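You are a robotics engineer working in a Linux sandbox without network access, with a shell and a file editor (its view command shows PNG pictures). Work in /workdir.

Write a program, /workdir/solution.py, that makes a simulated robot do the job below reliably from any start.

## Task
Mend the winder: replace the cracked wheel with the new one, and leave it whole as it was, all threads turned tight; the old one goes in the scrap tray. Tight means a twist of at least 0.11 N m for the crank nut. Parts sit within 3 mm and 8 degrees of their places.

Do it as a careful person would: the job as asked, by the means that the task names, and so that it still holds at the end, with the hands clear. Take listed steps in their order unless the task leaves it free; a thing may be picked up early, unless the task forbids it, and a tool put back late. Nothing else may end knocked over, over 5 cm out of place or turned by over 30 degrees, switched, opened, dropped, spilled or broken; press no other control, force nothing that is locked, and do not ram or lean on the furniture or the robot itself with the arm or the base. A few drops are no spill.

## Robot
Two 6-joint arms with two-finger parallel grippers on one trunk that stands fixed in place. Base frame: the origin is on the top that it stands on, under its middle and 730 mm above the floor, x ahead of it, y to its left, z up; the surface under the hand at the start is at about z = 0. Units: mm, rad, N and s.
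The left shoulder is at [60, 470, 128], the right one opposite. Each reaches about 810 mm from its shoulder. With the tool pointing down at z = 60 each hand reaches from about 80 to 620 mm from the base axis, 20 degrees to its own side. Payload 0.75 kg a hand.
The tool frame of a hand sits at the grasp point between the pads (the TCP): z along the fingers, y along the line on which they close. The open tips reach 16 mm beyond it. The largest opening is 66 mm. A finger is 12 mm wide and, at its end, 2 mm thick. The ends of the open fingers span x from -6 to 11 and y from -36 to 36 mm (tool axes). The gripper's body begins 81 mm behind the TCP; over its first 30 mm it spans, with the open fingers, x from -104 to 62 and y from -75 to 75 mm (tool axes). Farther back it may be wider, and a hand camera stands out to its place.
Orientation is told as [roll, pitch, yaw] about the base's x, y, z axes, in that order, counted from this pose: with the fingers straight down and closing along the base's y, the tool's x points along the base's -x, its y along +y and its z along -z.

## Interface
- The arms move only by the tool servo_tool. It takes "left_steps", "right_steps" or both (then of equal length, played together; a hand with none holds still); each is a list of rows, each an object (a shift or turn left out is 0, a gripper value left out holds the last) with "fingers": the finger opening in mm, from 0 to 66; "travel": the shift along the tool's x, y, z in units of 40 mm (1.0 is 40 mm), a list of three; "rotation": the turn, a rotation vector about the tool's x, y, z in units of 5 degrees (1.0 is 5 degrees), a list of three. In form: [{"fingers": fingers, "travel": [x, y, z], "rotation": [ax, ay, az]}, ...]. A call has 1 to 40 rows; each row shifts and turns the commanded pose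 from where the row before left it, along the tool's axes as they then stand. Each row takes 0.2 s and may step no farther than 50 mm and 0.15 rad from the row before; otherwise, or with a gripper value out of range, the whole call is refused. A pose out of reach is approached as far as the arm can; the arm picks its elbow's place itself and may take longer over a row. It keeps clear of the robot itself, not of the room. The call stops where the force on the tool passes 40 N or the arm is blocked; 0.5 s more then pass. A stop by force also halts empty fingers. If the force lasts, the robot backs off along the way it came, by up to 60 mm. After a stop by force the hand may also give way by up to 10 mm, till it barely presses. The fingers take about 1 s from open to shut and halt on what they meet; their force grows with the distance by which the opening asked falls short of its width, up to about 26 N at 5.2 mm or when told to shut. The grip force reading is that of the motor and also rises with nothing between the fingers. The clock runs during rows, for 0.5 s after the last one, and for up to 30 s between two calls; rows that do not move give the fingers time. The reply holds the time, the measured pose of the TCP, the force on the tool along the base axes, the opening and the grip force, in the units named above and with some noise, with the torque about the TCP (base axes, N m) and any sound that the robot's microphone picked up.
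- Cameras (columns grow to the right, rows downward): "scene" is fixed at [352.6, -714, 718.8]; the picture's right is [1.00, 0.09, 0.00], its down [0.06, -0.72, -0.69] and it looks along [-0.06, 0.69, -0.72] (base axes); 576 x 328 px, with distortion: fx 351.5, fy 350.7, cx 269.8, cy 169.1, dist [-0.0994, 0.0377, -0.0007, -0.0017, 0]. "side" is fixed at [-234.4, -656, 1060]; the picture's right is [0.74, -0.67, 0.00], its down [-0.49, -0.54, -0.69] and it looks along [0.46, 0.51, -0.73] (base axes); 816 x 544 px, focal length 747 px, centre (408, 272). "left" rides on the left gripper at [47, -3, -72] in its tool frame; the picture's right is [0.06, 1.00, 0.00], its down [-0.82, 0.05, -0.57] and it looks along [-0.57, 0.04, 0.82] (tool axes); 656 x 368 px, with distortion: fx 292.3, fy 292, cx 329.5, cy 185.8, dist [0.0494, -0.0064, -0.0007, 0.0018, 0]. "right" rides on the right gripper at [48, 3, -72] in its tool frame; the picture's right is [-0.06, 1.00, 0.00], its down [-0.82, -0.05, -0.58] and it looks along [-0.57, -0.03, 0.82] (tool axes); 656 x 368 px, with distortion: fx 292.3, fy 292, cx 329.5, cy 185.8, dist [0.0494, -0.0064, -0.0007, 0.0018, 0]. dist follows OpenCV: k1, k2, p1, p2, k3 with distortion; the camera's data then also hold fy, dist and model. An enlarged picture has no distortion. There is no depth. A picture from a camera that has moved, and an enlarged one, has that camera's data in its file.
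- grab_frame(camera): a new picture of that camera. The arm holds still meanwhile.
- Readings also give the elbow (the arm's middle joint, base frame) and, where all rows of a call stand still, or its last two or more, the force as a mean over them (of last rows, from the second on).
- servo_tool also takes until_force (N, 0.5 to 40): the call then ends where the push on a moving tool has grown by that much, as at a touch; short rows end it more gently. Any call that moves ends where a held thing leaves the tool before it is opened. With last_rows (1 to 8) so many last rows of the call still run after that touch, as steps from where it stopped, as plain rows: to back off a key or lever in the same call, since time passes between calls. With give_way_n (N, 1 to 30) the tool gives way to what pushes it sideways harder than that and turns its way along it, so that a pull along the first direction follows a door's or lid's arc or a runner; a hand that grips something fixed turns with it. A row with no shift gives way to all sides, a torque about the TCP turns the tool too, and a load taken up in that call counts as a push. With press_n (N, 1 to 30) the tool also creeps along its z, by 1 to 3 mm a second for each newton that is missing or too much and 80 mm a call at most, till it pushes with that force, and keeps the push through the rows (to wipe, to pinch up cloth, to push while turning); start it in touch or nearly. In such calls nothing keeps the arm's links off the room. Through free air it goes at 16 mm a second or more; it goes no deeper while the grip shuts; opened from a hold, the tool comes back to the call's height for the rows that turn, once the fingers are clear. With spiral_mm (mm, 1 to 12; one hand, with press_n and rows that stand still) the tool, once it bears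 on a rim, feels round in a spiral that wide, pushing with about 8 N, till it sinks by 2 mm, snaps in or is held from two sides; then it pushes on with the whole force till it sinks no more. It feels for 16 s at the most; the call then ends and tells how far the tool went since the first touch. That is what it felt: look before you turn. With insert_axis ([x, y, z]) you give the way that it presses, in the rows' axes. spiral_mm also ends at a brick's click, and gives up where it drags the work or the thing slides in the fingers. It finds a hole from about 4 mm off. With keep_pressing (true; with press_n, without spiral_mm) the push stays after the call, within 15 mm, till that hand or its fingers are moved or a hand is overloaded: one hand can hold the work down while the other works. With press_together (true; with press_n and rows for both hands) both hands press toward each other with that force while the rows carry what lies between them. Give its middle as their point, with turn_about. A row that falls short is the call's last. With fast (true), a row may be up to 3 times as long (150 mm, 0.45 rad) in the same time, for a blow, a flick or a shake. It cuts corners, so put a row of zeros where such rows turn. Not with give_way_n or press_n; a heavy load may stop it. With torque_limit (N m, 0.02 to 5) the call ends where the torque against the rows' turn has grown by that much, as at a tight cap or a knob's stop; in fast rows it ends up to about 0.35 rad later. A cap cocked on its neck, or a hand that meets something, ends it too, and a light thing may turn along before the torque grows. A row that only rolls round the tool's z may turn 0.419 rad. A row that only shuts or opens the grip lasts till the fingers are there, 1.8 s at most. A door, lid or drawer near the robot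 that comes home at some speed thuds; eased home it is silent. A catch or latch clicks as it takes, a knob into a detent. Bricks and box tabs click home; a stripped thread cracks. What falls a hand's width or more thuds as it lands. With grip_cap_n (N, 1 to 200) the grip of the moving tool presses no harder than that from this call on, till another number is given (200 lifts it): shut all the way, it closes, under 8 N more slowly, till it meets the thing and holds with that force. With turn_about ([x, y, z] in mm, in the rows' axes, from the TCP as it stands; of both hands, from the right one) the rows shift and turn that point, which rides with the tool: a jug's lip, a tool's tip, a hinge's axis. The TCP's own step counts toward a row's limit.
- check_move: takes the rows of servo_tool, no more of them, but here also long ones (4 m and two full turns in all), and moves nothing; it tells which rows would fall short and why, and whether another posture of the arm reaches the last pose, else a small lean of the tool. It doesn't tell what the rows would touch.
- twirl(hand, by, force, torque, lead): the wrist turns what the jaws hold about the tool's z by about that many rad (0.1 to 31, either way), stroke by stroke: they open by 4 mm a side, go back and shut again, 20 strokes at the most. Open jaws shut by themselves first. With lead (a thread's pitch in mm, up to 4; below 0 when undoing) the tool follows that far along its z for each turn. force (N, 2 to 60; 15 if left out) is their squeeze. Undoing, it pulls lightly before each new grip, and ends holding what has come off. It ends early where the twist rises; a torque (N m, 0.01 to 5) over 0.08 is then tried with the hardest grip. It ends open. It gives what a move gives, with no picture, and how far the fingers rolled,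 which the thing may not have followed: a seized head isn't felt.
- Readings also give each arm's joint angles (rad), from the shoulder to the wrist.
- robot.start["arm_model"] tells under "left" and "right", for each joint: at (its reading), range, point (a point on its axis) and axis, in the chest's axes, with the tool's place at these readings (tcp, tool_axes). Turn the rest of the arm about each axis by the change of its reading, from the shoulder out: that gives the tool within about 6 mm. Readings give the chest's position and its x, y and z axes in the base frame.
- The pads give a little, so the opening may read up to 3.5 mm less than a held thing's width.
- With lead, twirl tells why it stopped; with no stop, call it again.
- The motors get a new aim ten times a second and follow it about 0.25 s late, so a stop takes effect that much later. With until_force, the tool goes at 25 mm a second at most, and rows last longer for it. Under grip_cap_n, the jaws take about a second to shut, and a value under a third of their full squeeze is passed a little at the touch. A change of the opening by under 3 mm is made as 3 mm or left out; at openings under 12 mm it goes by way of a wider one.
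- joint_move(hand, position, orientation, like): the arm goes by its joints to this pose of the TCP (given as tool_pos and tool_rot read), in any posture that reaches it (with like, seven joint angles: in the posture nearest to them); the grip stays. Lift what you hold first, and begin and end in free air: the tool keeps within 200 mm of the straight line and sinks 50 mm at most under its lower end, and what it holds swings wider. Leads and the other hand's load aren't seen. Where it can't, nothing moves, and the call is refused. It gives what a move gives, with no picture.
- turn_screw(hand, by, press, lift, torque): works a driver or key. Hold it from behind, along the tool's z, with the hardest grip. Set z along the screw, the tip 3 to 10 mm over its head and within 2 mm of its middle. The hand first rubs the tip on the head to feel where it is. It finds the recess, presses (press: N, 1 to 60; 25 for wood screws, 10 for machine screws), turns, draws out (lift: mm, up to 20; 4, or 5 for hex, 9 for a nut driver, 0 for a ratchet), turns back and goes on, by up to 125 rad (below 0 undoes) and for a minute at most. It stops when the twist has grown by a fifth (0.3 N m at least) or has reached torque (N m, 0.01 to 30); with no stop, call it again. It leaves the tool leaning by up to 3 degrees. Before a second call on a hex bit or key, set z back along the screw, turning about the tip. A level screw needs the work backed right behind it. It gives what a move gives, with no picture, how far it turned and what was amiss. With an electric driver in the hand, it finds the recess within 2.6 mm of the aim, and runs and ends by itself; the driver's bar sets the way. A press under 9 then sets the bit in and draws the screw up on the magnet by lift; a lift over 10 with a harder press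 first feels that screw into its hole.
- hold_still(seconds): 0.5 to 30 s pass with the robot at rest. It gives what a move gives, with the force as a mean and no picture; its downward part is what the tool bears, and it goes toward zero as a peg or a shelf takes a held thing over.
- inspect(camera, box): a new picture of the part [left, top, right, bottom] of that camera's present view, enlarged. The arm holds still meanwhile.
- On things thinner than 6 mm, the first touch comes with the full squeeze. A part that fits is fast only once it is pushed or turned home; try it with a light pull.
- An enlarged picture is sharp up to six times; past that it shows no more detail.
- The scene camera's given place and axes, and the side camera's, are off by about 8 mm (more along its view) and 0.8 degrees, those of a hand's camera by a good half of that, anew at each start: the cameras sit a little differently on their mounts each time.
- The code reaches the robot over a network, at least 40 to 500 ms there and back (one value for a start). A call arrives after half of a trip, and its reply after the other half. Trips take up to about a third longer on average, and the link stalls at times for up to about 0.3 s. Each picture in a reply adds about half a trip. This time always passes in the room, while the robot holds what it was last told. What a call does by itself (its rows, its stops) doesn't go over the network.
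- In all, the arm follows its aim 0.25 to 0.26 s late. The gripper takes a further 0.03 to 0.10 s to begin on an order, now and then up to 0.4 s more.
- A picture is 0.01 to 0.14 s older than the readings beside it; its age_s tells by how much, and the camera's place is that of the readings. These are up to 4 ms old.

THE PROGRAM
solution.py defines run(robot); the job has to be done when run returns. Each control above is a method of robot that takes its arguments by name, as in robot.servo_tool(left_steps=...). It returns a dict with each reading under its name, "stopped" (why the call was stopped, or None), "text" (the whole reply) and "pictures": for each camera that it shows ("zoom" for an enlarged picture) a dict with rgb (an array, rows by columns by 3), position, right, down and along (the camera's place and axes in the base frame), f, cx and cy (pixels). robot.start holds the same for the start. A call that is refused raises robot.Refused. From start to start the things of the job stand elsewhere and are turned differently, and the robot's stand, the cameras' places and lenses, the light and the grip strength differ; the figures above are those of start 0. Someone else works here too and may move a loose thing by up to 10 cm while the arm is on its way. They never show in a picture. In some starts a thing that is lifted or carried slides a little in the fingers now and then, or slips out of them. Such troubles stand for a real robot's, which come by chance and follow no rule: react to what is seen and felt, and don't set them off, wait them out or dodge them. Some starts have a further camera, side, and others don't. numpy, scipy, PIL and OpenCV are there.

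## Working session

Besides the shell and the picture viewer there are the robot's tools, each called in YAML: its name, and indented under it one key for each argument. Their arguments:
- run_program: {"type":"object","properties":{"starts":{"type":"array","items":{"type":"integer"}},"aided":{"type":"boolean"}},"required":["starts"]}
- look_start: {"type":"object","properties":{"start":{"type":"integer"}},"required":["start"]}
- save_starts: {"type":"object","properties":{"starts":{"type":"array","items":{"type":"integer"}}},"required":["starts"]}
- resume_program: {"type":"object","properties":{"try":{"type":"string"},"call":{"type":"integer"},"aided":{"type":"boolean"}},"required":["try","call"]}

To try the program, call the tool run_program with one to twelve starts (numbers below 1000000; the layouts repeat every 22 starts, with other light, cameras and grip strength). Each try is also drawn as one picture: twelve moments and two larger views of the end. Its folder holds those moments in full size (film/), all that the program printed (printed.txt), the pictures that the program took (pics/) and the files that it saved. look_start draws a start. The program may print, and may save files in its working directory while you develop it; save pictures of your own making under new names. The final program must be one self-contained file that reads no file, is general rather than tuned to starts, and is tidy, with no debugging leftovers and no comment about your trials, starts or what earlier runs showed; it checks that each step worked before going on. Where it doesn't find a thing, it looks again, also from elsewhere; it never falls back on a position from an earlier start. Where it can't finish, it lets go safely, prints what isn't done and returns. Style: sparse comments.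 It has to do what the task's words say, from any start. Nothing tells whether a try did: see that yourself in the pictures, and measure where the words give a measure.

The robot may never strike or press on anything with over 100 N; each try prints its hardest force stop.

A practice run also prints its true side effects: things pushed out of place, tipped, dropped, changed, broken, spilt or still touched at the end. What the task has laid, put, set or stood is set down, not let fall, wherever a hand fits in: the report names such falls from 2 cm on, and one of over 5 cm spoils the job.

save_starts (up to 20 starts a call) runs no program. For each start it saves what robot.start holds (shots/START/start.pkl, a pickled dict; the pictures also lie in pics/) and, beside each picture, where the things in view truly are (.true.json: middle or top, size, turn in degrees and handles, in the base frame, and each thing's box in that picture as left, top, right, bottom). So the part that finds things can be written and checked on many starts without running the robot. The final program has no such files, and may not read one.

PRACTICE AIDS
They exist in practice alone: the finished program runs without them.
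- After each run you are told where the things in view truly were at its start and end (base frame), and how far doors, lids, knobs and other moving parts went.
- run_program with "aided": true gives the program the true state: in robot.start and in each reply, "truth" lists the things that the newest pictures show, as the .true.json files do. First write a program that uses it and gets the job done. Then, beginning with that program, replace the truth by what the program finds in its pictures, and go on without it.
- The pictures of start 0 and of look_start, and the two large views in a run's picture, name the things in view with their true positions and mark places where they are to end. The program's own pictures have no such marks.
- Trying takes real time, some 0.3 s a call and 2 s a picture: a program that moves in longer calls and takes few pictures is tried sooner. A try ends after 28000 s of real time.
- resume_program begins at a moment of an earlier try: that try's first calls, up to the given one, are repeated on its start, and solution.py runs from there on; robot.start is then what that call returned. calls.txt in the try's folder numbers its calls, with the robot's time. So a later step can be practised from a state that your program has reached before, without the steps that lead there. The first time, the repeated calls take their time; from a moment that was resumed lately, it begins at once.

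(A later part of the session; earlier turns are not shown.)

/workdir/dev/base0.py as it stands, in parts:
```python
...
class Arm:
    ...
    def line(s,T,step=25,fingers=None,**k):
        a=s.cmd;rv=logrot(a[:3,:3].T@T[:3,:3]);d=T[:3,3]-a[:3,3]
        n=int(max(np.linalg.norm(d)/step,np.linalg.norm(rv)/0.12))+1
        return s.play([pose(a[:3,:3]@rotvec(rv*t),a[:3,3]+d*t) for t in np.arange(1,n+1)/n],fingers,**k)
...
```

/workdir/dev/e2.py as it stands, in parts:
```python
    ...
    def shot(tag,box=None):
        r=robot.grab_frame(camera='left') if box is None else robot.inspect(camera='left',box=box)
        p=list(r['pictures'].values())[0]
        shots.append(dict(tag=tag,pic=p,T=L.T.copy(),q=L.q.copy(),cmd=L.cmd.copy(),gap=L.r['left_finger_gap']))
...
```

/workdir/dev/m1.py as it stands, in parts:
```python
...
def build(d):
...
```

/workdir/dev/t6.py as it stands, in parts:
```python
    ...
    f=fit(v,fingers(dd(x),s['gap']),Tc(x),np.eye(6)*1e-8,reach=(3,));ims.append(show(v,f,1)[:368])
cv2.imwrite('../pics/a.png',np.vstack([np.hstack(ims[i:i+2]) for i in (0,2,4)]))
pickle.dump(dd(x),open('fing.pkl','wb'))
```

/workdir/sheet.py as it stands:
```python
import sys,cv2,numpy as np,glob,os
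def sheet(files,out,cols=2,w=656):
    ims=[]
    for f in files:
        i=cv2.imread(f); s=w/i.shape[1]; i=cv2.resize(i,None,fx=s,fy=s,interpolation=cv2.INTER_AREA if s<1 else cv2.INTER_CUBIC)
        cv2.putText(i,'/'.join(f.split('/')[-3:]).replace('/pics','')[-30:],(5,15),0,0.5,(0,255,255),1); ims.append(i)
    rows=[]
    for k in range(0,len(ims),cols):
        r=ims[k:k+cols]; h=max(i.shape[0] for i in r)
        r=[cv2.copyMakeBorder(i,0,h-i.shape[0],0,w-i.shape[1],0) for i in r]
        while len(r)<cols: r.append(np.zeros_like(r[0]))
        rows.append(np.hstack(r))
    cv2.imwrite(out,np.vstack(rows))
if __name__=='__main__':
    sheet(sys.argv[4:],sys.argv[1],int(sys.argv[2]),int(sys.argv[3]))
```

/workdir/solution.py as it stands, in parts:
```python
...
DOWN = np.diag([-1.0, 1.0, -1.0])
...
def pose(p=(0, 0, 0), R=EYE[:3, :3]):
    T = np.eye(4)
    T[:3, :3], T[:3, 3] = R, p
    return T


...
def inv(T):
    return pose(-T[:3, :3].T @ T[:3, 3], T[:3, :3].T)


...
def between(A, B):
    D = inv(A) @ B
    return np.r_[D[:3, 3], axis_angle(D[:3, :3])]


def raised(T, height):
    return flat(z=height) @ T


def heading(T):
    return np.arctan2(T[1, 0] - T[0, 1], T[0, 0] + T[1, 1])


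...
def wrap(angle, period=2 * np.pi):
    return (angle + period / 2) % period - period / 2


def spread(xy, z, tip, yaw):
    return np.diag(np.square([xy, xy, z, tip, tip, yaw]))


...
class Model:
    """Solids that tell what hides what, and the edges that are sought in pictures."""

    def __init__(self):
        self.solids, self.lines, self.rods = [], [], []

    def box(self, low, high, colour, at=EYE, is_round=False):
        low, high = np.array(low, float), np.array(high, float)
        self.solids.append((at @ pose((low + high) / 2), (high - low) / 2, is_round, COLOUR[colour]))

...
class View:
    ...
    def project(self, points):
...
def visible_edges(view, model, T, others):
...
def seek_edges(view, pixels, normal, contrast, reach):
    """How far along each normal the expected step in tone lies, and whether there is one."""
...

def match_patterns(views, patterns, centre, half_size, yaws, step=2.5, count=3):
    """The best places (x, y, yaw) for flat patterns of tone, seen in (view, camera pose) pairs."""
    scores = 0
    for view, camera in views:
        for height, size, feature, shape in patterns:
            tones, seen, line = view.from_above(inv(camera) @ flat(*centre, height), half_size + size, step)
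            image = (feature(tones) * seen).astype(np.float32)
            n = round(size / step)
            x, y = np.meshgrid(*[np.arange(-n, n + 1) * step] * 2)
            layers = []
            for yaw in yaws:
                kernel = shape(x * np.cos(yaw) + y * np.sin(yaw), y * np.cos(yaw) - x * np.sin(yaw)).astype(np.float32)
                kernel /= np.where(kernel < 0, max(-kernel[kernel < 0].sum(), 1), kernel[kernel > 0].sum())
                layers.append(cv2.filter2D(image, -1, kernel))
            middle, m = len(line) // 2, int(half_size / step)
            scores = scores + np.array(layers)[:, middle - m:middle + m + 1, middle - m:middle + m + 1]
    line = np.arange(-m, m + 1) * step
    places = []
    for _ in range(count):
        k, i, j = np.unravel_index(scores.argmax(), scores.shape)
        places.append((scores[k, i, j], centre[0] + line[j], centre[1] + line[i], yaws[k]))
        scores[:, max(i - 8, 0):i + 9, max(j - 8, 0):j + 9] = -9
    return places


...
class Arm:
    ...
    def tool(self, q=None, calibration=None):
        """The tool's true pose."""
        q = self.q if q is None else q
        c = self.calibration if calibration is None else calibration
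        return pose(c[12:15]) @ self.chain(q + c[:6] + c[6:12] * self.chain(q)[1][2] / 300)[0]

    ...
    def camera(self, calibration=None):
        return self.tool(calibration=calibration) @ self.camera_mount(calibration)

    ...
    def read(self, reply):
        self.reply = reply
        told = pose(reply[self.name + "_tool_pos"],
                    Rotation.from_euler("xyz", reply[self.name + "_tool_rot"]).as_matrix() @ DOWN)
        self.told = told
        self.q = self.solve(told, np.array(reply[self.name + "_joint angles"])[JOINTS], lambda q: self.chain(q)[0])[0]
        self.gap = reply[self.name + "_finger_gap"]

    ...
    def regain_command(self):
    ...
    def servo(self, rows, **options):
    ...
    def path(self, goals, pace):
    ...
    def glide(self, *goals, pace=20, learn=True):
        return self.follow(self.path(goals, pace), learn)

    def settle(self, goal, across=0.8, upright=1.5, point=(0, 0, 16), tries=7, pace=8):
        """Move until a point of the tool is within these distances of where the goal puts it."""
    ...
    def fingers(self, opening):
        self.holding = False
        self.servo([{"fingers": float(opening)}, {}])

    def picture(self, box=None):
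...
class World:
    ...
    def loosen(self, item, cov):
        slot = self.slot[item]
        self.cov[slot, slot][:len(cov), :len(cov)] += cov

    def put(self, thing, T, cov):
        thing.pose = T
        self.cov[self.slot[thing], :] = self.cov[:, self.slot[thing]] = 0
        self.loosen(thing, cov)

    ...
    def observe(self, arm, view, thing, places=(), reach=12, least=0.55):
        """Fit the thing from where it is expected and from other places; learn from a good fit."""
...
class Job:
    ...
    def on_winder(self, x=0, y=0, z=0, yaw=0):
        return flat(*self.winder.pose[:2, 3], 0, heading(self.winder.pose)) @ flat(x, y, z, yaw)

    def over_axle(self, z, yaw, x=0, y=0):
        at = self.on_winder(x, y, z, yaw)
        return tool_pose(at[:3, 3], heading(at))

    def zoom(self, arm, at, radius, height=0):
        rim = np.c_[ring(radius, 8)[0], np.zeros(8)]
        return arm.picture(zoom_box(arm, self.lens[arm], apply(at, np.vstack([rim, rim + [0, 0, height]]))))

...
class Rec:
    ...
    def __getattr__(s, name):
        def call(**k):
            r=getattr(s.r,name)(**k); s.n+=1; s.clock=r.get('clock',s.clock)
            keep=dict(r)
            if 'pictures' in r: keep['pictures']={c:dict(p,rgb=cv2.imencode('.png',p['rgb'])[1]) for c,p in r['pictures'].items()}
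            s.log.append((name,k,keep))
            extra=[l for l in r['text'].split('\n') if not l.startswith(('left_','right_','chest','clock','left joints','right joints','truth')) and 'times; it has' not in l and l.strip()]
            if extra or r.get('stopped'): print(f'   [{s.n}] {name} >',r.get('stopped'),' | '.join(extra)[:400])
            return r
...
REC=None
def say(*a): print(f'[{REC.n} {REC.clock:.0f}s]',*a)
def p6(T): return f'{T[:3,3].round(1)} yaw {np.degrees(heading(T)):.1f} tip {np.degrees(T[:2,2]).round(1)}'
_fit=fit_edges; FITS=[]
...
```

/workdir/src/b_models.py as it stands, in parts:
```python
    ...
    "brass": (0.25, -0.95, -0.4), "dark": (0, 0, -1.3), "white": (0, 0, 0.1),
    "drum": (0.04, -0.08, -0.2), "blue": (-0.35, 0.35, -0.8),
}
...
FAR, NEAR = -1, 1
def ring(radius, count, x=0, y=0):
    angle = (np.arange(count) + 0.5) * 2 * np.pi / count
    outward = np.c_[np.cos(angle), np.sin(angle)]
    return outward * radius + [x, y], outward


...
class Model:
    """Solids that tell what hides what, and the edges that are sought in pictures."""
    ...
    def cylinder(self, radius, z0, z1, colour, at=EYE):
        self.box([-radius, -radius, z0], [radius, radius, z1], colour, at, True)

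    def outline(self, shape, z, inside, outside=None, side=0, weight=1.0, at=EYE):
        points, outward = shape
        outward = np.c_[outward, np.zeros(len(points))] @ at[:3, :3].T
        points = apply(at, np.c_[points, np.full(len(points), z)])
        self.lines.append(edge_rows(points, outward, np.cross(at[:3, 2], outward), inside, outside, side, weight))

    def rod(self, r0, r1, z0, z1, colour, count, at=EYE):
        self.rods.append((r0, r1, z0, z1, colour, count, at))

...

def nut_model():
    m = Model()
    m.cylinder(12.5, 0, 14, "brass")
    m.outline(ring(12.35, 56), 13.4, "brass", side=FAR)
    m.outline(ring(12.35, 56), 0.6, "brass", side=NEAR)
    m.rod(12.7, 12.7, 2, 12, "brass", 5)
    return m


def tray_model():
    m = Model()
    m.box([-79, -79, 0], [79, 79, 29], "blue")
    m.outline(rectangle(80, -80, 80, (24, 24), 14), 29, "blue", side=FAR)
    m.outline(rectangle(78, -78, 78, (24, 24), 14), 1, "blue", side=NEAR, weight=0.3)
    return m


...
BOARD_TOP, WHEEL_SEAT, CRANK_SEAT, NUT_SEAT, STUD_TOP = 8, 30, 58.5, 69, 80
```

```bash
cd /workdir; grep -v "^left_\|^right_\|^chest" runs/007_start4/printed.txt | cut -c1-260; cat runs/007_start4/calls.txt | tail -20; ls runs/007_start4 runs/007_start4/*/ | head -80
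```

```text
[0 0s] start 3.2182677 370 140 0.0
[3 6s] see mount: n 100 share 1.00 d [-8.2  -0.03  6.15] [-0.13 -0.04  0.28] sd [0.05 0.06 0.14] [0.13 0.14 0.1 ]
[3 6s] mount [ 46.    -2.88 -70.83] [ 54.13  -2.94 -77.02]
[6 12s] see mount: n 100 share 1.00 d [-1.61  1.86  7.7 ] [ 0.15  0.07 -0.24] sd [0.05 0.06 0.16] [0.14 0.14 0.09]
[6 12s] mount [ 46.73   3.54 -71.78] [ 48.43   1.67 -79.43]
   [8] grab_frame > None taken
[8 16s] [(np.float32(1.5170856), np.float64(377.5), np.float64(130.0), np.float64(0.0))]
[8 16s] see winder: n 327 share 0.96 d [10.54 -8.25 -1.35] [-0.27 -2.62 -2.67] sd [0.12 0.23 0.38] [0.18 0.13 0.09]
[8 16s]     winder [362.5 135.6  -0. ] yaw -2.4 tip [-0.  0.] | tool [362.2 144.9 218.7] yaw 56.2 tip [-2.8  0.8]
[8 16s] see winder: n 330 share 0.97 d [ 0.   -0.01 -0.01] [-0.   -0.01  0.  ] sd [0.1  0.17 0.28] [0.13 0.09 0.06]
[8 16s]     winder [362.4 135.6  -0. ] yaw -2.4 tip [-0.  0.] | tool [362.1 144.9 218.8] yaw 56.2 tip [-2.8  0.8]
   [11] grab_frame > None taken
[11 22s] see winder: n 186 share 0.95 d [ 1.27  0.15 -0.1 ] [-0.11 -0.22 -0.  ] sd [0.13 0.14 0.24] [0.13 0.15 0.06]
[11 22s]     winder [361.9 135.4  -0. ] yaw -2.1 tip [-0. -0.] | tool [363.5 135.5 159.8] yaw -62.4 tip [ 0.1 -0.1]
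   [13] grab_frame > None taken
[13 25s] see winder: n 179 share 0.98 d [ 0.3   0.24 -0.04] [-0.02 -0.03  0.08] sd [0.09 0.17 0.21] [0.14 0.1  0.08]
[13 25s]     winder [361.9 135.6  -0. ] yaw -2.2 tip [-0. -0.] | tool [363.4 133.8 135.7] yaw -76.4 tip [ 0.  -0.4]
[14 25s] see nut: n 29 share 0.53 d [0.02 0.36 0.26] [0.03 0.13 0.02] sd [0.12 0.39 0.74] [0.59 0.57 2.01]
[14 25s] nut on winder [ 0.  0. 69.] yaw 0.0 tip [0. 0.]
[20 33s] settled True [ 0.51 -0.11 -0.34  0.   -0.    0.  ] [[ -2.08 -18.03 -13.05   2.85   1.21   0.6 ]
 [  4.89  12.45   7.08   4.42   3.61   3.72]]
[21 33s] see nut: n 29 share 0.66 d [-0.13 -0.59 -1.07] [-0.05 -0.12 -0.02] sd [0.1  0.19 0.35] [0.58 0.52 2.  ]
[21 33s]     nut [362.  135.5  68. ] yaw -2.2 tip [-0.1  0. ] | tool [362.  136.6 106.4] yaw 140.6 tip [-0.1 -0.1]
[24 37s] settled True [-0.31  0.73 -0.58  0.   -0.   -0.  ] [[ -2.08 -19.11 -11.36   2.45   1.05   0.53]
 [  4.89  12.44   7.21   4.42   3.63   3.46]]
[25 37s] see nut: n 25 share 0.56 d [ 0.04 -0.04 -0.17] [ 0.01  0.03 -0.08] sd [0.07 0.14 0.25] [0.58 0.45 1.98]
[25 37s]     nut [361.9 135.5  67.8] yaw -2.2 tip [-0.1  0. ] | tool [362.8 135.8  89.6] yaw -64.7 tip [ 0. -0.]
   [26] grab_frame > None taken
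[26 37s] see winder: n 169 share 0.93 d [-0.06  0.34 -0.1 ] [ 0.01 -0.02  0.07] sd [0.07 0.11 0.13] [0.08 0.09 0.07]
[26 37s]     winder [362.  136.5   0. ] yaw -2.2 tip [-0. -0.] | tool [362.7 135.8  89.7] yaw 45.5 tip [ 0.1 -0. ]
[26 37s] before [-0.28  0.65 -0.72 -0.   -0.    0.  ]
   [27] twirl > None fingers rolled: -6.283 | strokes: 4
[27 74s] clock: 74.1
fingers rolled: -6.283
strokes: 4
[27 74s] [ 0.5  1.3 92. ] yaw -96.1 tip [ 0.7 -0.4]
   [28] grab_frame > None taken
[28 74s] see winder: n 146 share 0.94 d [-0.79  0.79 -0.04] [-0.04  0.01  0.19] sd [0.1  0.11 0.15] [0.14 0.13 0.1 ]
[28 74s]     winder [361.4 137.3   0. ] yaw -2.0 tip [-0. -0.] | tool [362.6 137.7  92. ] yaw -96.5 tip [ 0.6 -0.4]
[29 74s] see nut: n 25 share 0.54 d [0.58 0.16 1.01] [0.03 0.   0.03] sd [0.18 0.14 0.4 ] [0.53 0.57 1.86]
   [30] twirl > None fingers rolled: -12.566 | strokes: 5
[30 148s] clock: 147.7
fingers rolled: -12.566
strokes: 5
[30 148s] [ 0.6  0.4 93.4] yaw 49.3 tip [0.4 0.3]
   [31] grab_frame > None taken
[31 148s] see winder: n 143 share 0.93 d [-0.99  0.22  0.04] [0.04 0.   0.26] sd [0.09 0.1  0.13] [0.11 0.1  0.09]
[31 148s]     winder [360.4 137.4   0. ] yaw -1.8 tip [-0. -0.] | tool [362.  137.7  93.4] yaw 41.9 tip [0.4 0.3]
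[32 148s] see nut: n 20 share 0.43 d [0.84 0.12 0.92] [0.05 0.02 0.04] sd [0.17 0.12 0.36] [0.54 0.57 1.85]
   [33] twirl > None fingers rolled: -12.566 | strokes: 5
[33 217s] clock: 216.7
fingers rolled: -12.566
strokes: 5
[33 217s] [-0.3  0.6 96.1] yaw 70.4 tip [0.5 0.5]
   [34] grab_frame > None taken
[34 217s] see winder: n 134 share 0.90 d [-0.99  0.64 -0.01] [ 0.01 -0.01  0.23] sd [0.09 0.1  0.12] [0.1  0.09 0.09]
[34 217s]     winder [359.4 138.1   0. ] yaw -1.6 tip [-0. -0.] | tool [360.1 138.   96.2] yaw 67.7 tip [0.5 0.5]
[35 217s] see nut: n 26 share 0.57 d [ 0.34 -0.03  1.61] [ 0.03 -0.03  0.01] sd [0.17 0.13 0.38] [0.51 0.56 1.84]
[35 217s]     nut [359.6 138.1  74.6] yaw -1.6 tip [-0. -0.] | tool [359.9 138.   96.2] yaw 68.1 tip [0.5 0.5]
   [36] twirl > the grip shut on nothing fingers rolled: -10.821 | strokes: 4 | stopped: the grip shut on nothing
[36 283s] clock: 283.1
fingers rolled: -10.821
strokes: 4
stopped: the grip shut on nothing
[36 283s] [-0.3 -1.8 97.1] yaw 33.8 tip [ 1.3 -0.5]
   [37] grab_frame > None taken
[37 283s] see winder: n 105 share 0.92 d [-0.08 -0.19  0.11] [ 0.06 -0.04  0.07] sd [0.08 0.21 0.17] [0.14 0.14 0.15]
[37 283s]     winder [359.  137.8   0. ] yaw -1.3 tip [-0. -0.] | tool [358.9 136.2  97. ] yaw 28.2 tip [ 1.2 -0.6]
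[38 283s] see nut: n 6 share 0.21 d [0.08 0.34 0.05] [ 0.01 -0.    0.02] sd [0.39 0.93 2.43] [0.59 0.59 1.82]
19 31.9 s servo_tool
20 33.0 s servo_tool
21 33.2 s inspect
22 34.9 s servo_tool
23 36.0 s servo_tool
24 37.2 s servo_tool
25 37.4 s inspect
26 37.8 s grab_frame
27 74.1 s twirl
28 74.3 s grab_frame
29 74.7 s inspect
30 147.7 s twirl
31 147.9 s grab_frame
32 148.3 s inspect
33 216.7 s twirl
34 216.9 s grab_frame
35 217.3 s inspect
36 283.1 s twirl
37 283.3 s grab_frame
38 283.7 s inspect
runs/007_start4:
calls.txt
film
film.png
ov
pics
printed.txt
rec.pkl
solution.py

runs/007_start4/film/:
00_0s.png
01_6s.png
02_12s.png
03_19s.png
04_25s.png
05_31s.png
06_36s.png
07_74s.png
08_148s.png
09_217s.png
10_283s.png
11_284s.png

runs/007_start4/ov/:
003_mount.jpg
006_mount.jpg
008_winder.jpg
011_winder.jpg
013_winder.jpg
014_nut.jpg
021_nut.jpg
025_nut.jpg
026_winder.jpg
028_winder.jpg
029_nut.jpg
031_winder.jpg
032_nut.jpg
034_winder.jpg
035_nut.jpg
037_winder.jpg
038_nut.jpg

runs/007_start4/pics/:
000_left.json
000_left.png
000_right.json
000_right.png
000_scene.json
000_scene.png
000_side.json
000_side.png
004_zoom.json
004_zoom.png
008_zoom.json
008_zoom.png
010_left.json
010_left.png
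014_left.json
014_left.png
017_left.json
017_left.png
018_zoom.json
018_zoom.png
026_zoom.json
026_zoom.png
031_zoom.json
031_zoom.png
032_left.json
032_left.png
035_left.json
035_left.png
036_zoom.json
036_zoom.png
039_left.json
039_left.png
040_zoom.json
040_zoom.png
043_left.json
043_left.png
```

```bash
cd /workdir; python3 sheet.py pics/a.png 3 600 $(find runs/007_start4 -name '*.jpg' | sort | head -15)
```

```text
(no output)
```

View /workdir/pics/a.png

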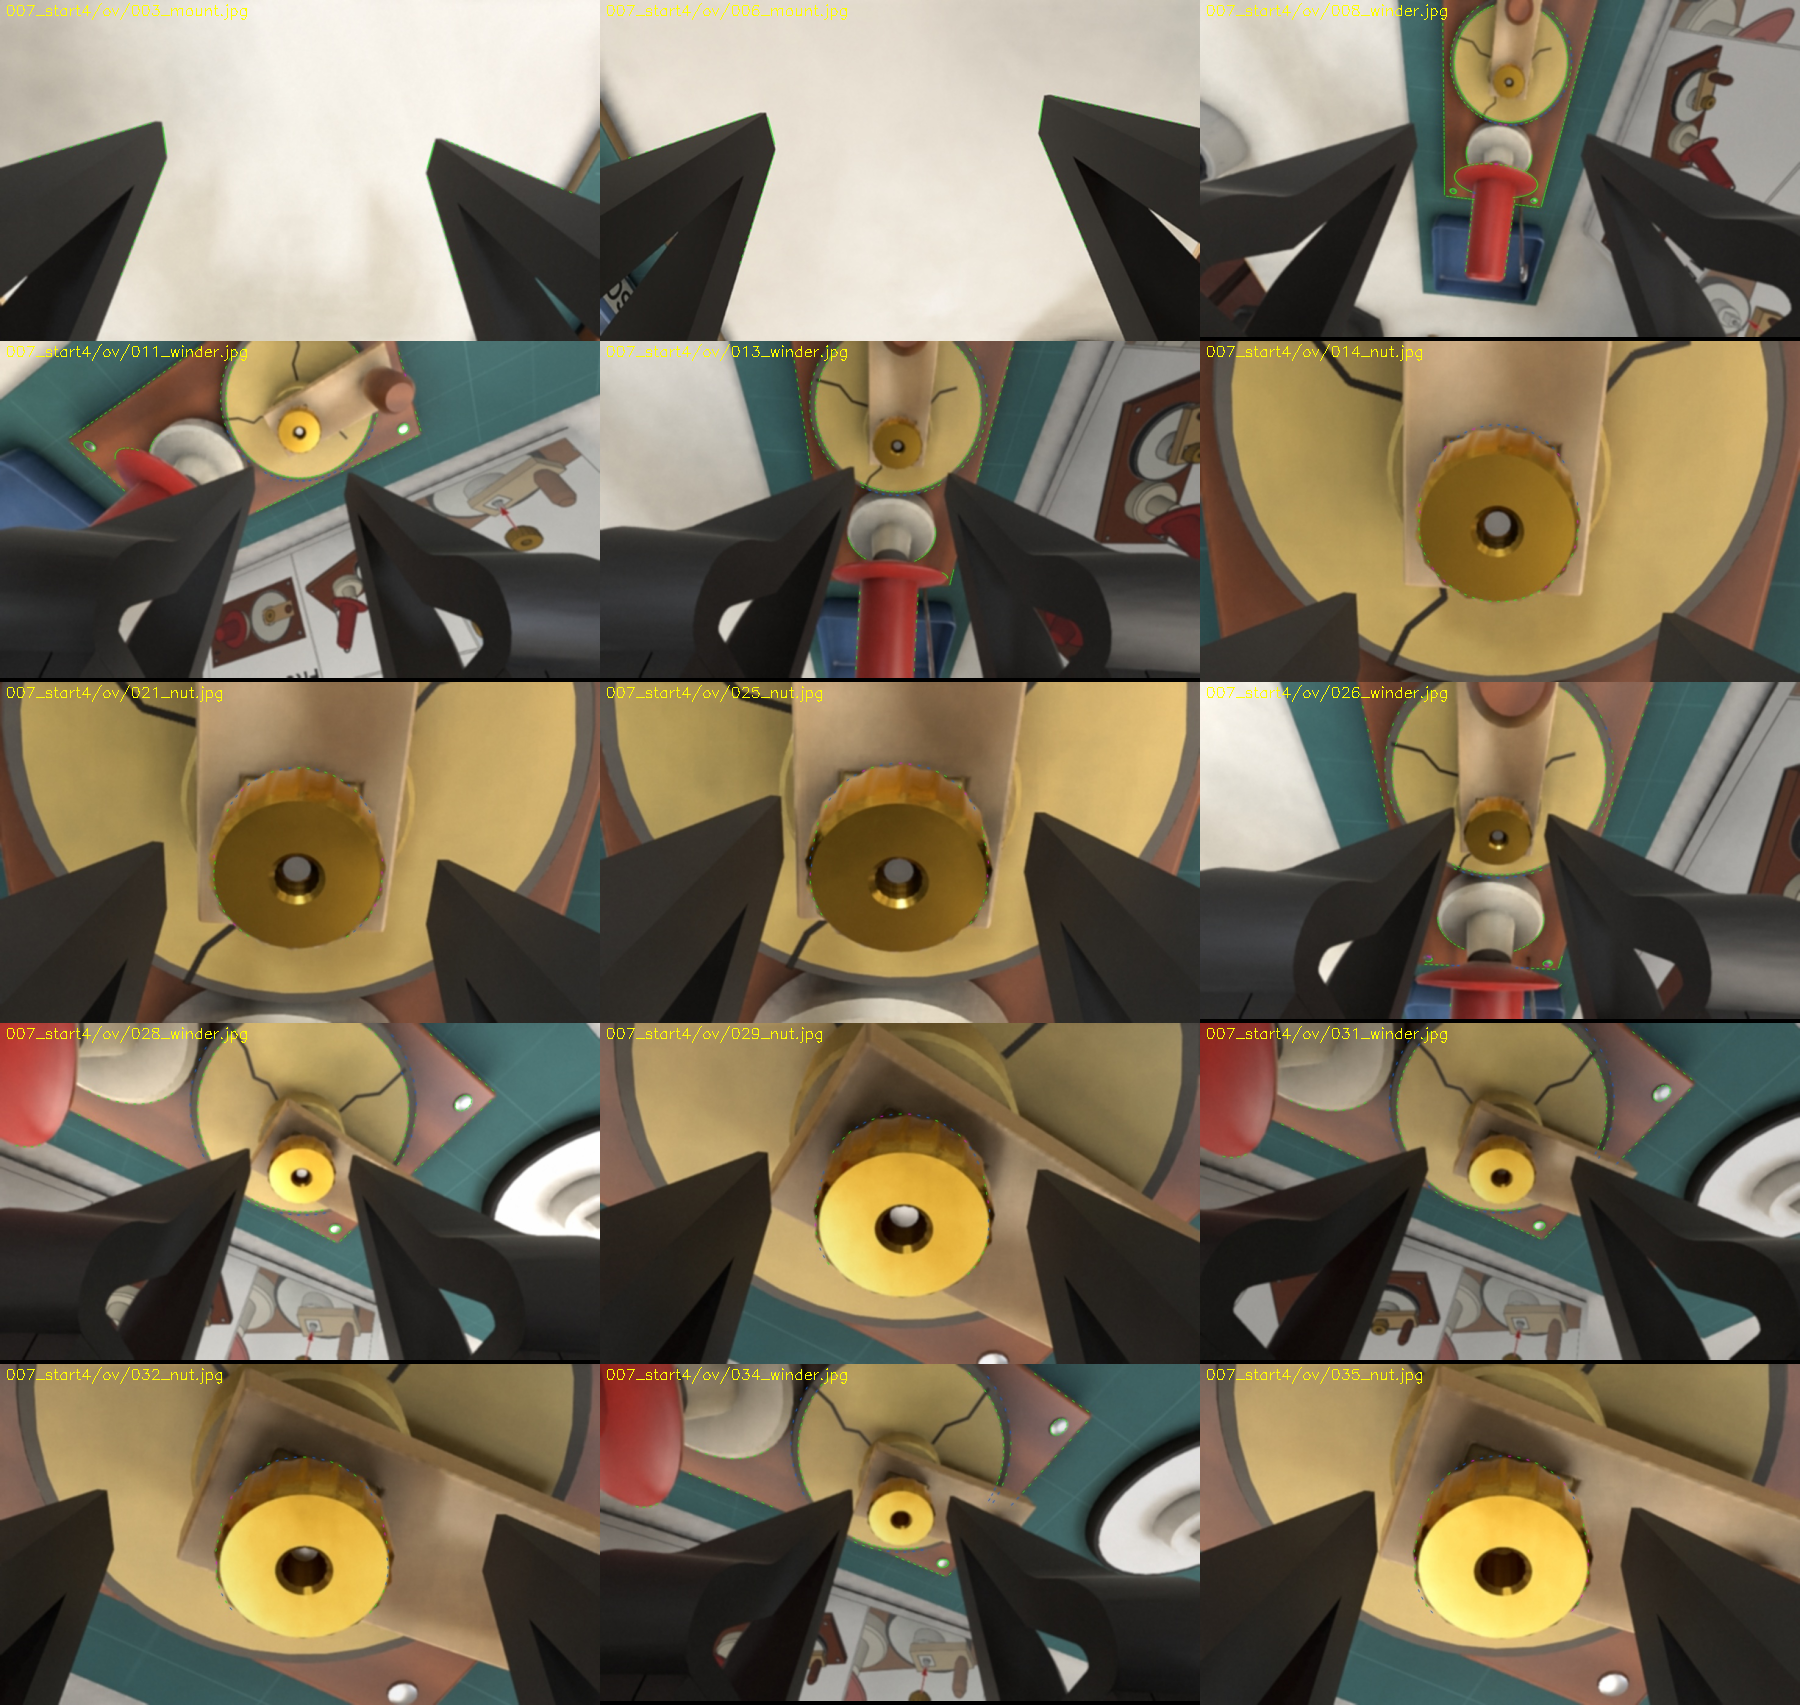

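```bash
cd /workdir; ls runs/007_start4/pics | tail -12; python3 sheet.py pics/a.png 2 656 runs/007_start4/film/09* runs/007_start4/film/10* runs/007_start4/pics/047_left.png runs/007_start4/pics/048_zoom.png; grep -A22 "^\[27 74s\] clock" runs/007_start4/printed.txt
```

```text
039_left.json
039_left.png
040_zoom.json
040_zoom.png
043_left.json
043_left.png
044_zoom.json
044_zoom.png
047_left.json
047_left.png
048_zoom.json
048_zoom.png
[27 74s] clock: 74.1
left_tool_pos: [371.5, 135.0, 90.6]
left_tool_rot: [-0.039, -0.044, 0.463]
left_force: [0.7, -0.8, 0.2]
left_mean force: [0.77, -1.29, 0.42]
left_torque: [0.04, 0.0, 0.01]
left_finger_gap: 39.4
left_grasp_force: 0.0
left_joint angles: [0.836, 0.368, 0.0, 1.529, -0.033, 1.196, 1.309]
left_elbow: [170.1, 349.0, 385.9]
right_tool_pos: [125.0, -289.0, 101.6]
right_tool_rot: [-0.002, -0.003, 1.581]
right_force: [0.3, -0.6, 0.1]
right_mean force: [-0.17, -0.31, -0.07]
right_torque: [-0.01, 0.03, 0.01]
right_finger_gap: 66.0
right_grasp_force: 0.1
right_joint angles: [1.227, -0.471, 0.0, 2.457, 0.0, 1.152, -0.354]
right_elbow: [32.0, -547.9, 422.1]
chest position: [0.1, -0.1, 128.0]
chest axes: [[1.0, 0.0, 0.0], [0.0, 1.0, 0.0], [0.0, 0.0, 1.0]]
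fingers rolled: -6.283
strokes: 4
```

View /workdir/pics/a.png

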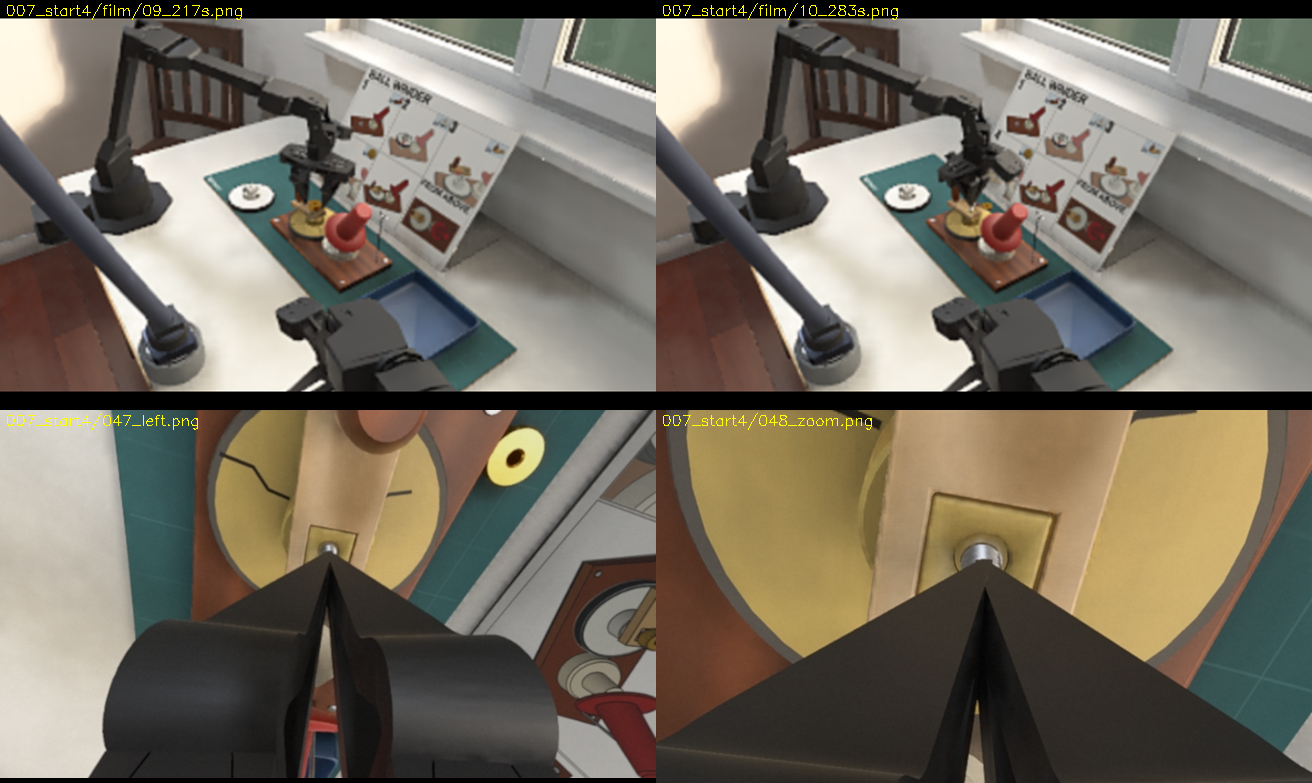

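```bash
cd /workdir; cat > dev/replay.py <<'EOF'
"""Offline replay: exec a run's own solution.py against its recorded replies; keeps (n, view, camera pose in winder frame)."""
import pickle, cv2, numpy as np, os, sys, io, contextlib
class Stop(Exception): pass
def load(run):
    st,log=pickle.load(open(f'{run}/rec.pkl','rb'))
    for name,k,r in log:
        for p in r.get('pictures',{}).values():
            if p['rgb'].ndim<3: p['rgb']=cv2.imdecode(p['rgb'],1)
    return st,log
def replay(run,src=None,quiet=True):
    st,log=load(run)
    class Fake:
        start=st; Refused=type('Refused',(Exception,),{}); i=0
        def __getattr__(s,name):
            def call(**k):
                if s.i>=len(log): raise Stop('end')
                n,kk,r=log[s.i]; s.i+=1
                if n!=name: raise Stop(f'call {s.i}: {name} vs {n}')
                if 'refused' in r: raise s.Refused(r['refused'])
                return r
            return call
    g={'__name__':'sol'}
    cwd=os.getcwd(); code=open(src or f'{run}/solution.py').read()
    os.makedirs('/tmp/rp',exist_ok=True); os.chdir('/tmp/rp')
    exec(code,g)
    shots={}
    oc=g['World'].observe
    def obs(self,arm,view,thing,*a,**k):
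        ok=oc(self,arm,view,thing,*a,**k)
        shots[g['REC'].n]=dict(view=view,cam=arm.camera(),tool=arm.tool(),gap=arm.gap,poses={t.name:t.pose for t in self.things})
        return ok
    g['World'].observe=obs
    op=g['Arm'].picture
    def pic(arm,*a,**k):
        v=op(arm,*a,**k); W=g.get('WORLD')
        shots[g['REC'].n]=dict(view=v,cam=arm.camera(),tool=arm.tool(),gap=arm.gap,poses={t.name:t.pose for t in W.things} if W else {})
        return v
    g['Arm'].picture=pic
    oi=g['World'].__init__
    def init(self,*a): oi(self,*a); g['WORLD']=self
    g['World'].__init__=init
    g['pickle']=type('P',(),dict(dump=staticmethod(lambda *a:None),dumps=staticmethod(pickle.dumps),loads=staticmethod(pickle.loads),load=staticmethod(pickle.load)))
    with contextlib.redirect_stdout(io.StringIO()) if quiet else contextlib.nullcontext(): g['run'](Fake())
    os.chdir(cwd)
    return g,shots
def rect(g,shot,at,half,step=0.06,grid=5):
    v=shot['view']; line=np.arange(-half,half,step)
    P=np.stack([*np.meshgrid(line,-line),np.zeros((len(line),)*2)],-1)
    px=v.project(g['apply'](g['inv'](shot['cam'])@at,P))
    im=g['sample'](v.rgb,px)[...,::-1].astype(np.uint8).copy()
    for k in np.arange(-(half//grid)*grid,half,grid):
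        c=int(round((k+half)/step))
        for j in range(0,len(line),12):
            im[j:j+2,c:c+1]=(255,0,0) if k else (0,0,255); im[c:c+1,j:j+2]=(255,0,0) if k else (0,0,255)
    return im
EOF
cat > dev/t10.py <<'EOF'
from replay import *
g,S=replay('../runs/007_start4')
print(S.keys())
flat=g['flat']
ims=[]
for n,z in ((14,83),(21,83),(25,83),(29,84.25),(32,86.75),(35,89.25),(38,68),(38,80)):
    ims.append(rect(g,S[n],S[n]['poses']['winder']@flat(z=z),18,0.09))
cv2.imwrite('../pics/a.png',np.vstack([np.hstack(ims[:4]),np.hstack(ims[4:])]))
EOF
cd dev; python3 t10.py
```

```text
dict_keys([3, 6, 8, 11, 13, 14, 21, 25, 26, 28, 29, 31, 32, 34, 35, 37, 38])
```

View /workdir/pics/a.png

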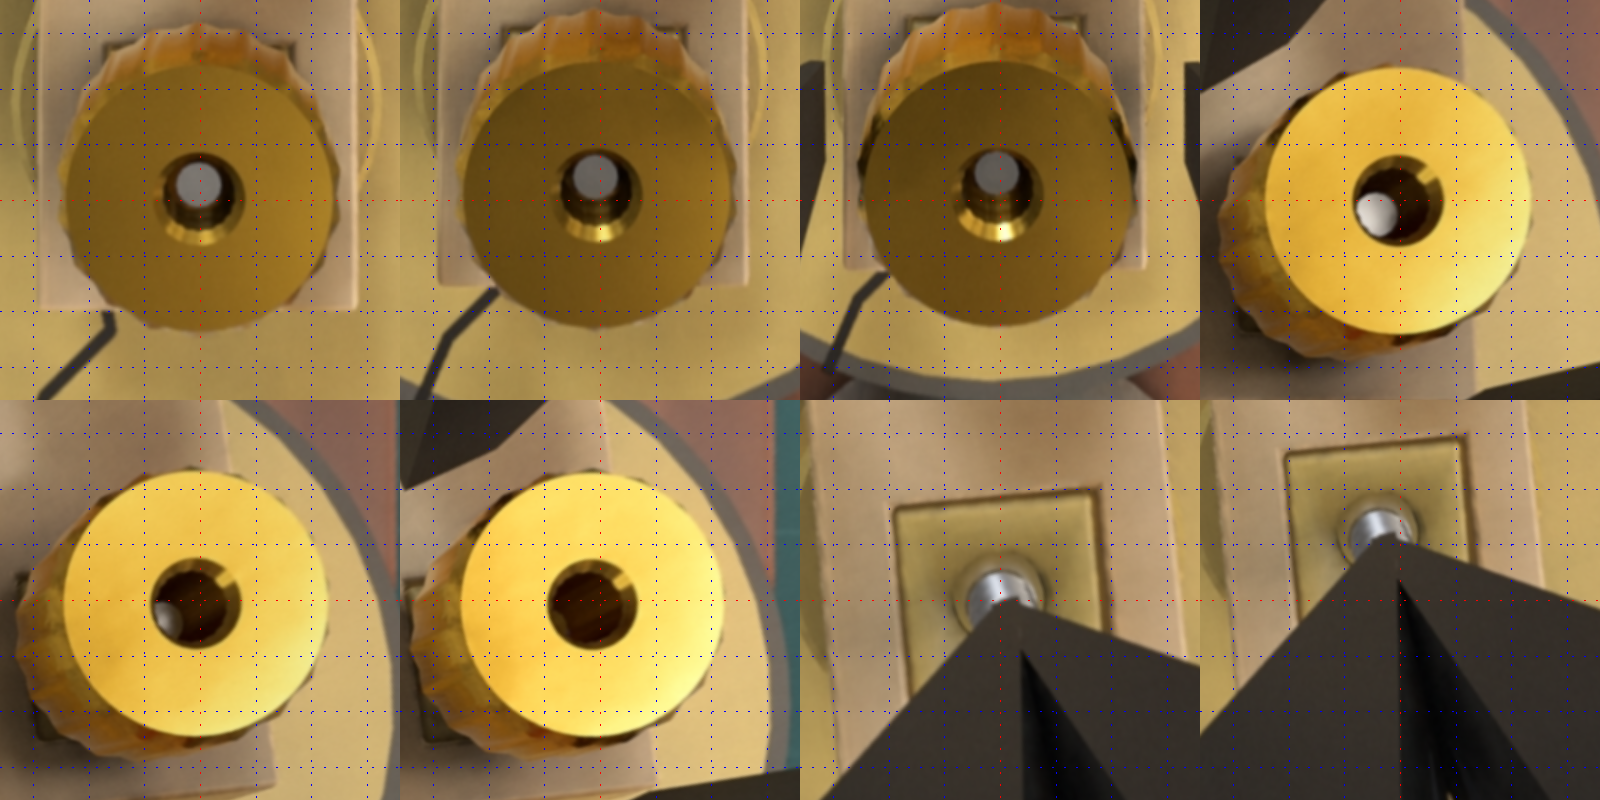

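```bash
cd /workdir; cat > dev/wrap.py <<'EOF'


# ---------------------------------------------------------------- development wrapper
import pickle, os, time, traceback, zlib, base64
np.set_printoptions(precision=2, suppress=True, linewidth=200)
class Rec:
    def __init__(s, robot): s.r=robot; s.start=robot.start; s.Refused=robot.Refused; s.log=[]; s.n=0; s.clock=0
    def __getattr__(s, name):
        def call(**k):
            try: r=getattr(s.r,name)(**k)
            except s.Refused as e:
                s.log.append((name,k,{'refused':str(e)})); print('   refused',name,str(e)[:300]); raise
            s.n+=1; s.clock=r.get('clock',s.clock)
            keep=dict(r)
            if 'pictures' in r: keep['pictures']={c:dict(p,rgb=cv2.imencode('.png',p['rgb'])[1].ravel()) for c,p in r['pictures'].items()}
            s.log.append((name,k,keep))
            extra=[l for l in r['text'].split('\n') if not l.startswith(('left_','right_','chest','clock','left joints','right joints','truth','taken')) and 'times; it has' not in l and l.strip()]
            if extra or r.get('stopped'): print(f'   [{s.n}] {name} >',r.get('stopped'),' | '.join(extra)[:300])
            return r
        return call
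REC=None; STATE=None
def say(*a): print(f'[{REC.n} {REC.clock:.0f}s]',*a)
def p6(T):
    if T[2,2]<0: T=T@pose(R=DOWN)
    return f'{T[:3,3].round(1)} yaw {np.degrees(heading(T)):.1f} tip {np.degrees(T[:2,2]).round(1)}'
_fit=fit_edges; FITS=[]
def fit_edges(view,model,expected,cov,others=(),start=None,reach=12):
    f=_fit(view,model,expected,cov,others,start,reach)
    FITS.append((REC.n,view,model,f,others,expected)); del FITS[:-40]
    return f
def overlay(view,model,T,others,sc=1.5):
    im=cv2.resize(view.rgb[...,::-1].astype(np.uint8),None,fx=sc,fy=sc,interpolation=cv2.INTER_CUBIC)
    rows,px,n,c=visible_edges(view,model,T,others)
    if len(rows):
        off,ok=seek_edges(view,px,n,c,3)
        P=lambda x:tuple((((x+.5)*sc-.5)*16).round().astype(int).tolist())
        for u,m,o,k in zip(px,n,off,ok):
            t=m[::-1]*[2,-2]
            cv2.line(im,P(u-t),P(u+t),(0,255,0) if k and abs(o)<1.3+view.focal[0]/1500 else (255,0,255) if k else (255,100,0),2,cv2.LINE_AA,4)
    return im
def report(tag,f):
    for n,view,model,g,others,exp in FITS[::-1]:
        if g is f:
            d=between(exp,f.pose); sd=np.sqrt(np.diag(f.cov))
            say(f'see {tag}: n {f.count} share {f.share:.2f} d {d[:3].round(1)} {np.degrees(d[3:]).round(1)} sd {sd[:3].round(1)} {np.degrees(sd[3:]).round(1)}')
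            os.makedirs('ov',exist_ok=True); cv2.imwrite(f'ov/{n:03d}_{tag.replace(" ","_")}.jpg',overlay(view,model,f.pose,others)); return
def restore(robot):
    S=pickle.loads(zlib.decompress(base64.b64decode(STATE)))
    live=robot.start; robot.start=S['start']; job=Job(robot); robot.start=live
    items={x.name:x for x in job.arms+job.world.things}
    def back(v):
        if isinstance(v,tuple) and len(v)==2 and isinstance(v[0],str) and v[0]=='@': return items.get(v[1])
        if isinstance(v,dict): return {back(k):back(x) for k,x in v.items()}
        if isinstance(v,(list,tuple)): return type(v)(back(x) for x in v)
        return v
    for name,d in S['items'].items():
        if name in items: items[name].__dict__.update(back(d))
    job.__dict__.update(back(S['job']))
    old=S['slots']; names=[n for n in old if n in items]
    io=np.concatenate([np.arange(old[n].start,old[n].stop) for n in names]); inew=np.concatenate([np.arange(job.world.slot[items[n]].start,job.world.slot[items[n]].stop) for n in names])
    job.world.cov[np.ix_(inew,inew)]=S['cov'][np.ix_(io,io)]
    job.world.last_posture={a:a.q for a in job.arms}
    robot.n=S['n']
    return job
_run=run
def run(robot):
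    global REC
    REC=Rec(robot); first=dict(REC.start); t0=time.process_time()
    try:
        if STATE: resumed(restore(REC))
        else: _run(REC)
    except Exception: print(traceback.format_exc())
    finally:
        say('cpu',round(time.process_time()-t0))
        pickle.dump((first,REC.log),open('rec.pkl','wb'))
EOF
cat > dev/mkstate.py <<'EOF'
"""mkstate.py RUN N: state of the job just before call N+1 -> dev/state.py"""
import sys,zlib,base64,gc
sys.path.insert(0,'/workdir/dev')
from replay import *
run,N=sys.argv[1],int(sys.argv[2])
g,_=replay(run,until=N)
job=g['JOB']
items=job.arms+job.world.things
def plain(v):
    if any(v is x for x in items): return ('@',v.name)
    if isinstance(v,dict): return {plain(k):plain(x) for k,x in v.items()}
    if isinstance(v,(list,tuple)): return type(v)(plain(x) for x in v)
    if v is None or isinstance(v,(np.ndarray,np.generic,int,float,str,bool)): return v
    raise TypeError
def fields(o,skip=()):
    d={}
    for k,v in o.__dict__.items():
        if k in skip: continue
        try: d[k]=plain(v)
        except TypeError: pass
    return d
st=dict(pickle.loads(zlib.decompress(base64.b64decode(g['STATE'])))['start'] if g.get('STATE') else load(run)[0])
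st['pictures']={c:dict(p,rgb=np.zeros_like(p['rgb'])) for c,p in st['pictures'].items()}
for x in job.arms: x.reply={k:v for k,v in x.reply.items() if k!='pictures'}
S=dict(start=st,n=N,items={x.name:fields(x,('patterns','yaws')) for x in items},job=fields(job,('arms',)),cov=job.world.cov,slots={x.name:job.world.slot[x] for x in items})
open('/workdir/dev/state.py','w').write('STATE='+repr(base64.b64encode(zlib.compress(pickle.dumps(S))))+'\n')
print('state at',g['REC'].n,list(S['job']))
EOF
python3 - <<'EOF'
s=open('/workdir/dev/replay.py').read()
s=s.replace("class Stop(Exception)","class Stop(BaseException)")
s=s.replace("def replay(run,src=None,quiet=True):","def replay(run,src=None,quiet=True,until=10**9):")
s=s.replace("if s.i>=len(log): raise Stop('end')","if s.i>=len(log) or g['REC'].n>=until: raise Stop('end')")
s=s.replace("    with contextlib.redirect_stdout(io.StringIO()) if quiet else contextlib.nullcontext(): g['run'](Fake())",
"""    oj=g['Job'].__init__
    def jinit(self,*a): g['JOB']=self; oj(self,*a)
    g['Job'].__init__=jinit
    try:
        with contextlib.redirect_stdout(io.StringIO()) if quiet else contextlib.nullcontext(): g['run'](Fake())
    except Stop as e:
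        if str(e)!='end': print('replay:',e)""")
open('/workdir/dev/replay.py','w').write(s)
EOF
cat > build.sh <<'EOF'
#!/bin/bash
# build.sh [final | resumed-script]
cd /workdir
if [ "$1" = final ]; then cat src/[a-f]_*.py | grep -v '# dev$' > solution.py
elif [ -n "$1" ]; then cat src/[a-f]_*.py dev/wrap.py dev/state.py $1 > solution.py
else cat src/[a-f]_*.py dev/wrap.py > solution.py; fi
python3 -m py_compile solution.py && wc -l solution.py
EOF
python3 dev/mkstate.py runs/007_start4 35
python3 - <<'EOF'
s=open('/workdir/src/b_models.py').read()
i=s.index("def nut_model"); j=s.index("def tray_model")
s=s[:i]+'''def nut_model():
    m = Model()
    m.cylinder(12.5, 0, 14, "brass")
    m.outline(ring(12.2, 56), 13.8, "brass", side=FAR)
    m.outline(ring(12.5, 56), 0.6, "brass", side=NEAR, weight=0.5)
    m.outline(ring(4.0, 32), 14, "bore", "brass", side=NEAR)
    m.rod(12.6, 12.6, 2, 12, "brass", 5)
    return m


'''+s[j:]
s=s.replace('''"blue": (-0.35, 0.35, -0.8),''','''"blue": (-0.35, 0.35, -0.8), "bore": (0.25, -0.95, -1.7),''')
open('/workdir/src/b_models.py','w').write(s)
EOF
cat > dev/r1.py <<'EOF'
def roll(arm, angle, rise=0.0, fingers=None):
    n = int(abs(angle) / 0.41) + 1
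    rows = [{"rotation": [0, 0, np.degrees(angle / n) / 5], "travel": [0, 0, -rise / n / 40]} for _ in range(n)]
    arm.command = arm.command @ flat(z=-rise, yaw=angle)
    return arm.servo(rows + [{}])
def resumed(job):
    arm, w = job.hand, job.world
    def where(tag): say(tag, p6(inv(job.winder.pose) @ arm.tool()), 'gap', arm.gap, 'F', arm.reply[arm.name+'_force'], arm.reply[arm.name+'_torque'], 'roll', arm.q[5].round(2))
    arm.regain_command(); arm.fingers(33)
    turned = 5.0
    for i in range(6):
        goal = job.over_axle(89 + turned, -1.57 - 0.8)
        arm.settle(goal, 0.6, 1.0); where('settled')
        w.loosen(job.winder, spread(1, 0, 0, 0.01))
        w.observe(arm, arm.picture(), job.winder)
        w.put(job.nut, job.on_winder(z=NUT_SEAT + turned), spread(0.4, 2, 0.01, 0.01))
        w.observe(arm, job.zoom(arm, job.nut.pose, 20, 14), job.nut)
        arm.fingers(21); where('shut')
        roll(arm, -1.6, 0.25); where('rolled'); turned += 0.25
        T = arm.tool()
        arm.glide(raised(T, 5), learn=False); where('pulled')
        if arm.tool()[2, 3] - T[2, 3] > 2:
            job.zoom(arm, job.nut.pose, 20, 14)
            arm.glide(raised(T, 12), learn=False); where('pulled more')
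            job.zoom(arm, job.nut.pose, 20, 14)
            if arm.tool()[2, 3] - T[2, 3] > 7: break
        arm.glide(T, learn=False); where('relaxed')
        arm.fingers(33); where('open')
    arm.glide(job.over_axle(135, -1.57, x=-30)); where('up')
    w.observe(arm, arm.picture(), job.winder)
    job.zoom(arm, job.on_winder(z=68), 20, 14)
    arm.glide(job.over_axle(135, 0, x=-10,y=-30)); where('up')
    w.observe(arm, arm.picture(), job.winder)
    job.zoom(arm, job.on_winder(z=68), 20, 14)
EOF
./build.sh dev/r1.py
```

```text
state at 35 ['left', 'right', 'board', 'winder', 'nut', 'crank', 'hand']
988 solution.py
```

resume_program:
  try: "007_start4"
  call: 35

```text
start 4: the program ran to its end; ended at 219 s after 2 calls; force stops 0; side effects: none; picture: runs/008_start4/film.png
truly, at the start (base frame, mm): new wheel middle [317.0, 324.0, 27.0], turned 179.0 degrees; crank middle [372.0, 162.0, 84.0], turned 90.0 degrees; crank nut middle [372.0, 140.0, 76.0], turned -90.0 degrees; cracked wheel middle [372.0, 140.0, 49.0], turned -90.0 degrees; scrap tray top [372.0, -160.0, 12.0], turned -90.0 degrees; winder base middle [372.0, 90.0, 87.0], turned -90.0 degrees; scrap tray middle [372.0, -160.0, 23.0], turned -90.0 degrees; parts board middle [372.0, 90.0, 4.0], turned -90.0 degrees; winder leaflet middle [604.0, 120.0, 133.0], turned -88.0 degrees
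truly, at the end (base frame, mm): new wheel middle [317.0, 324.0, 27.0], turned 179.0 degrees; crank middle [367.0, 163.0, 84.0], turned 97.0 degrees; crank nut middle [370.0, 141.0, 81.0], turned -133.0 degrees; cracked wheel middle [370.0, 141.0, 49.0], turned -83.0 degrees; scrap tray top [372.0, -160.0, 12.0], turned -90.0 degrees; winder base middle [370.0, 91.0, 87.0], turned -89.0 degrees; parts board middle [372.0, 90.0, 4.0], turned -90.0 degrees; winder leaflet middle [604.0, 120.0, 133.0], turned -88.0 degrees; scrap tray middle [372.0, -160.0, 23.0], turned -90.0 degrees
   refused servo_tool row 1 steps farther than a row can; nothing moved
Traceback (most recent call last):
  File "solution.py", line 948, in run
    if STATE: resumed(restore(REC))
              ~~~~~~~^^^^^^^^^^^^^^
  File "solution.py", line 967, in resumed
    arm.settle(goal, 0.6, 1.0); where('settled')
    ~~~~~~~~~~^^^^^^^^^^^^^^^^
  File "solution.py", line 658, in settle
    self.glide(goal, pace=pace)
    ~~~~~~~~~~^^^^^^^^^^^^^^^^^
  File "solution.py", line 649, in glide
    return self.follow(self.path(goals, pace), learn)
           ~~~~~~~~~~~^^^^^^^^^^^^^^^^^^^^^^^^^^^^^^^
  File "solution.py", line 616, in follow
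    if not self.servo(rows[i:i + 40]):
           ~~~~~~~~~~^^^^^^^^^^^^^^^^
  File "solution.py", line 593, in servo
    reply = self.robot.servo_tool(**{self.name + "_steps": rows}, **options)
  File "solution.py", line 888, in call
    try: r=getattr(s.r,name)(**k)
           ~~~~~~~~~~~~~~~~~^^^^^
Refused: row 1 steps farther than a row can; nothing moved

[36 219s] cpu 0
```

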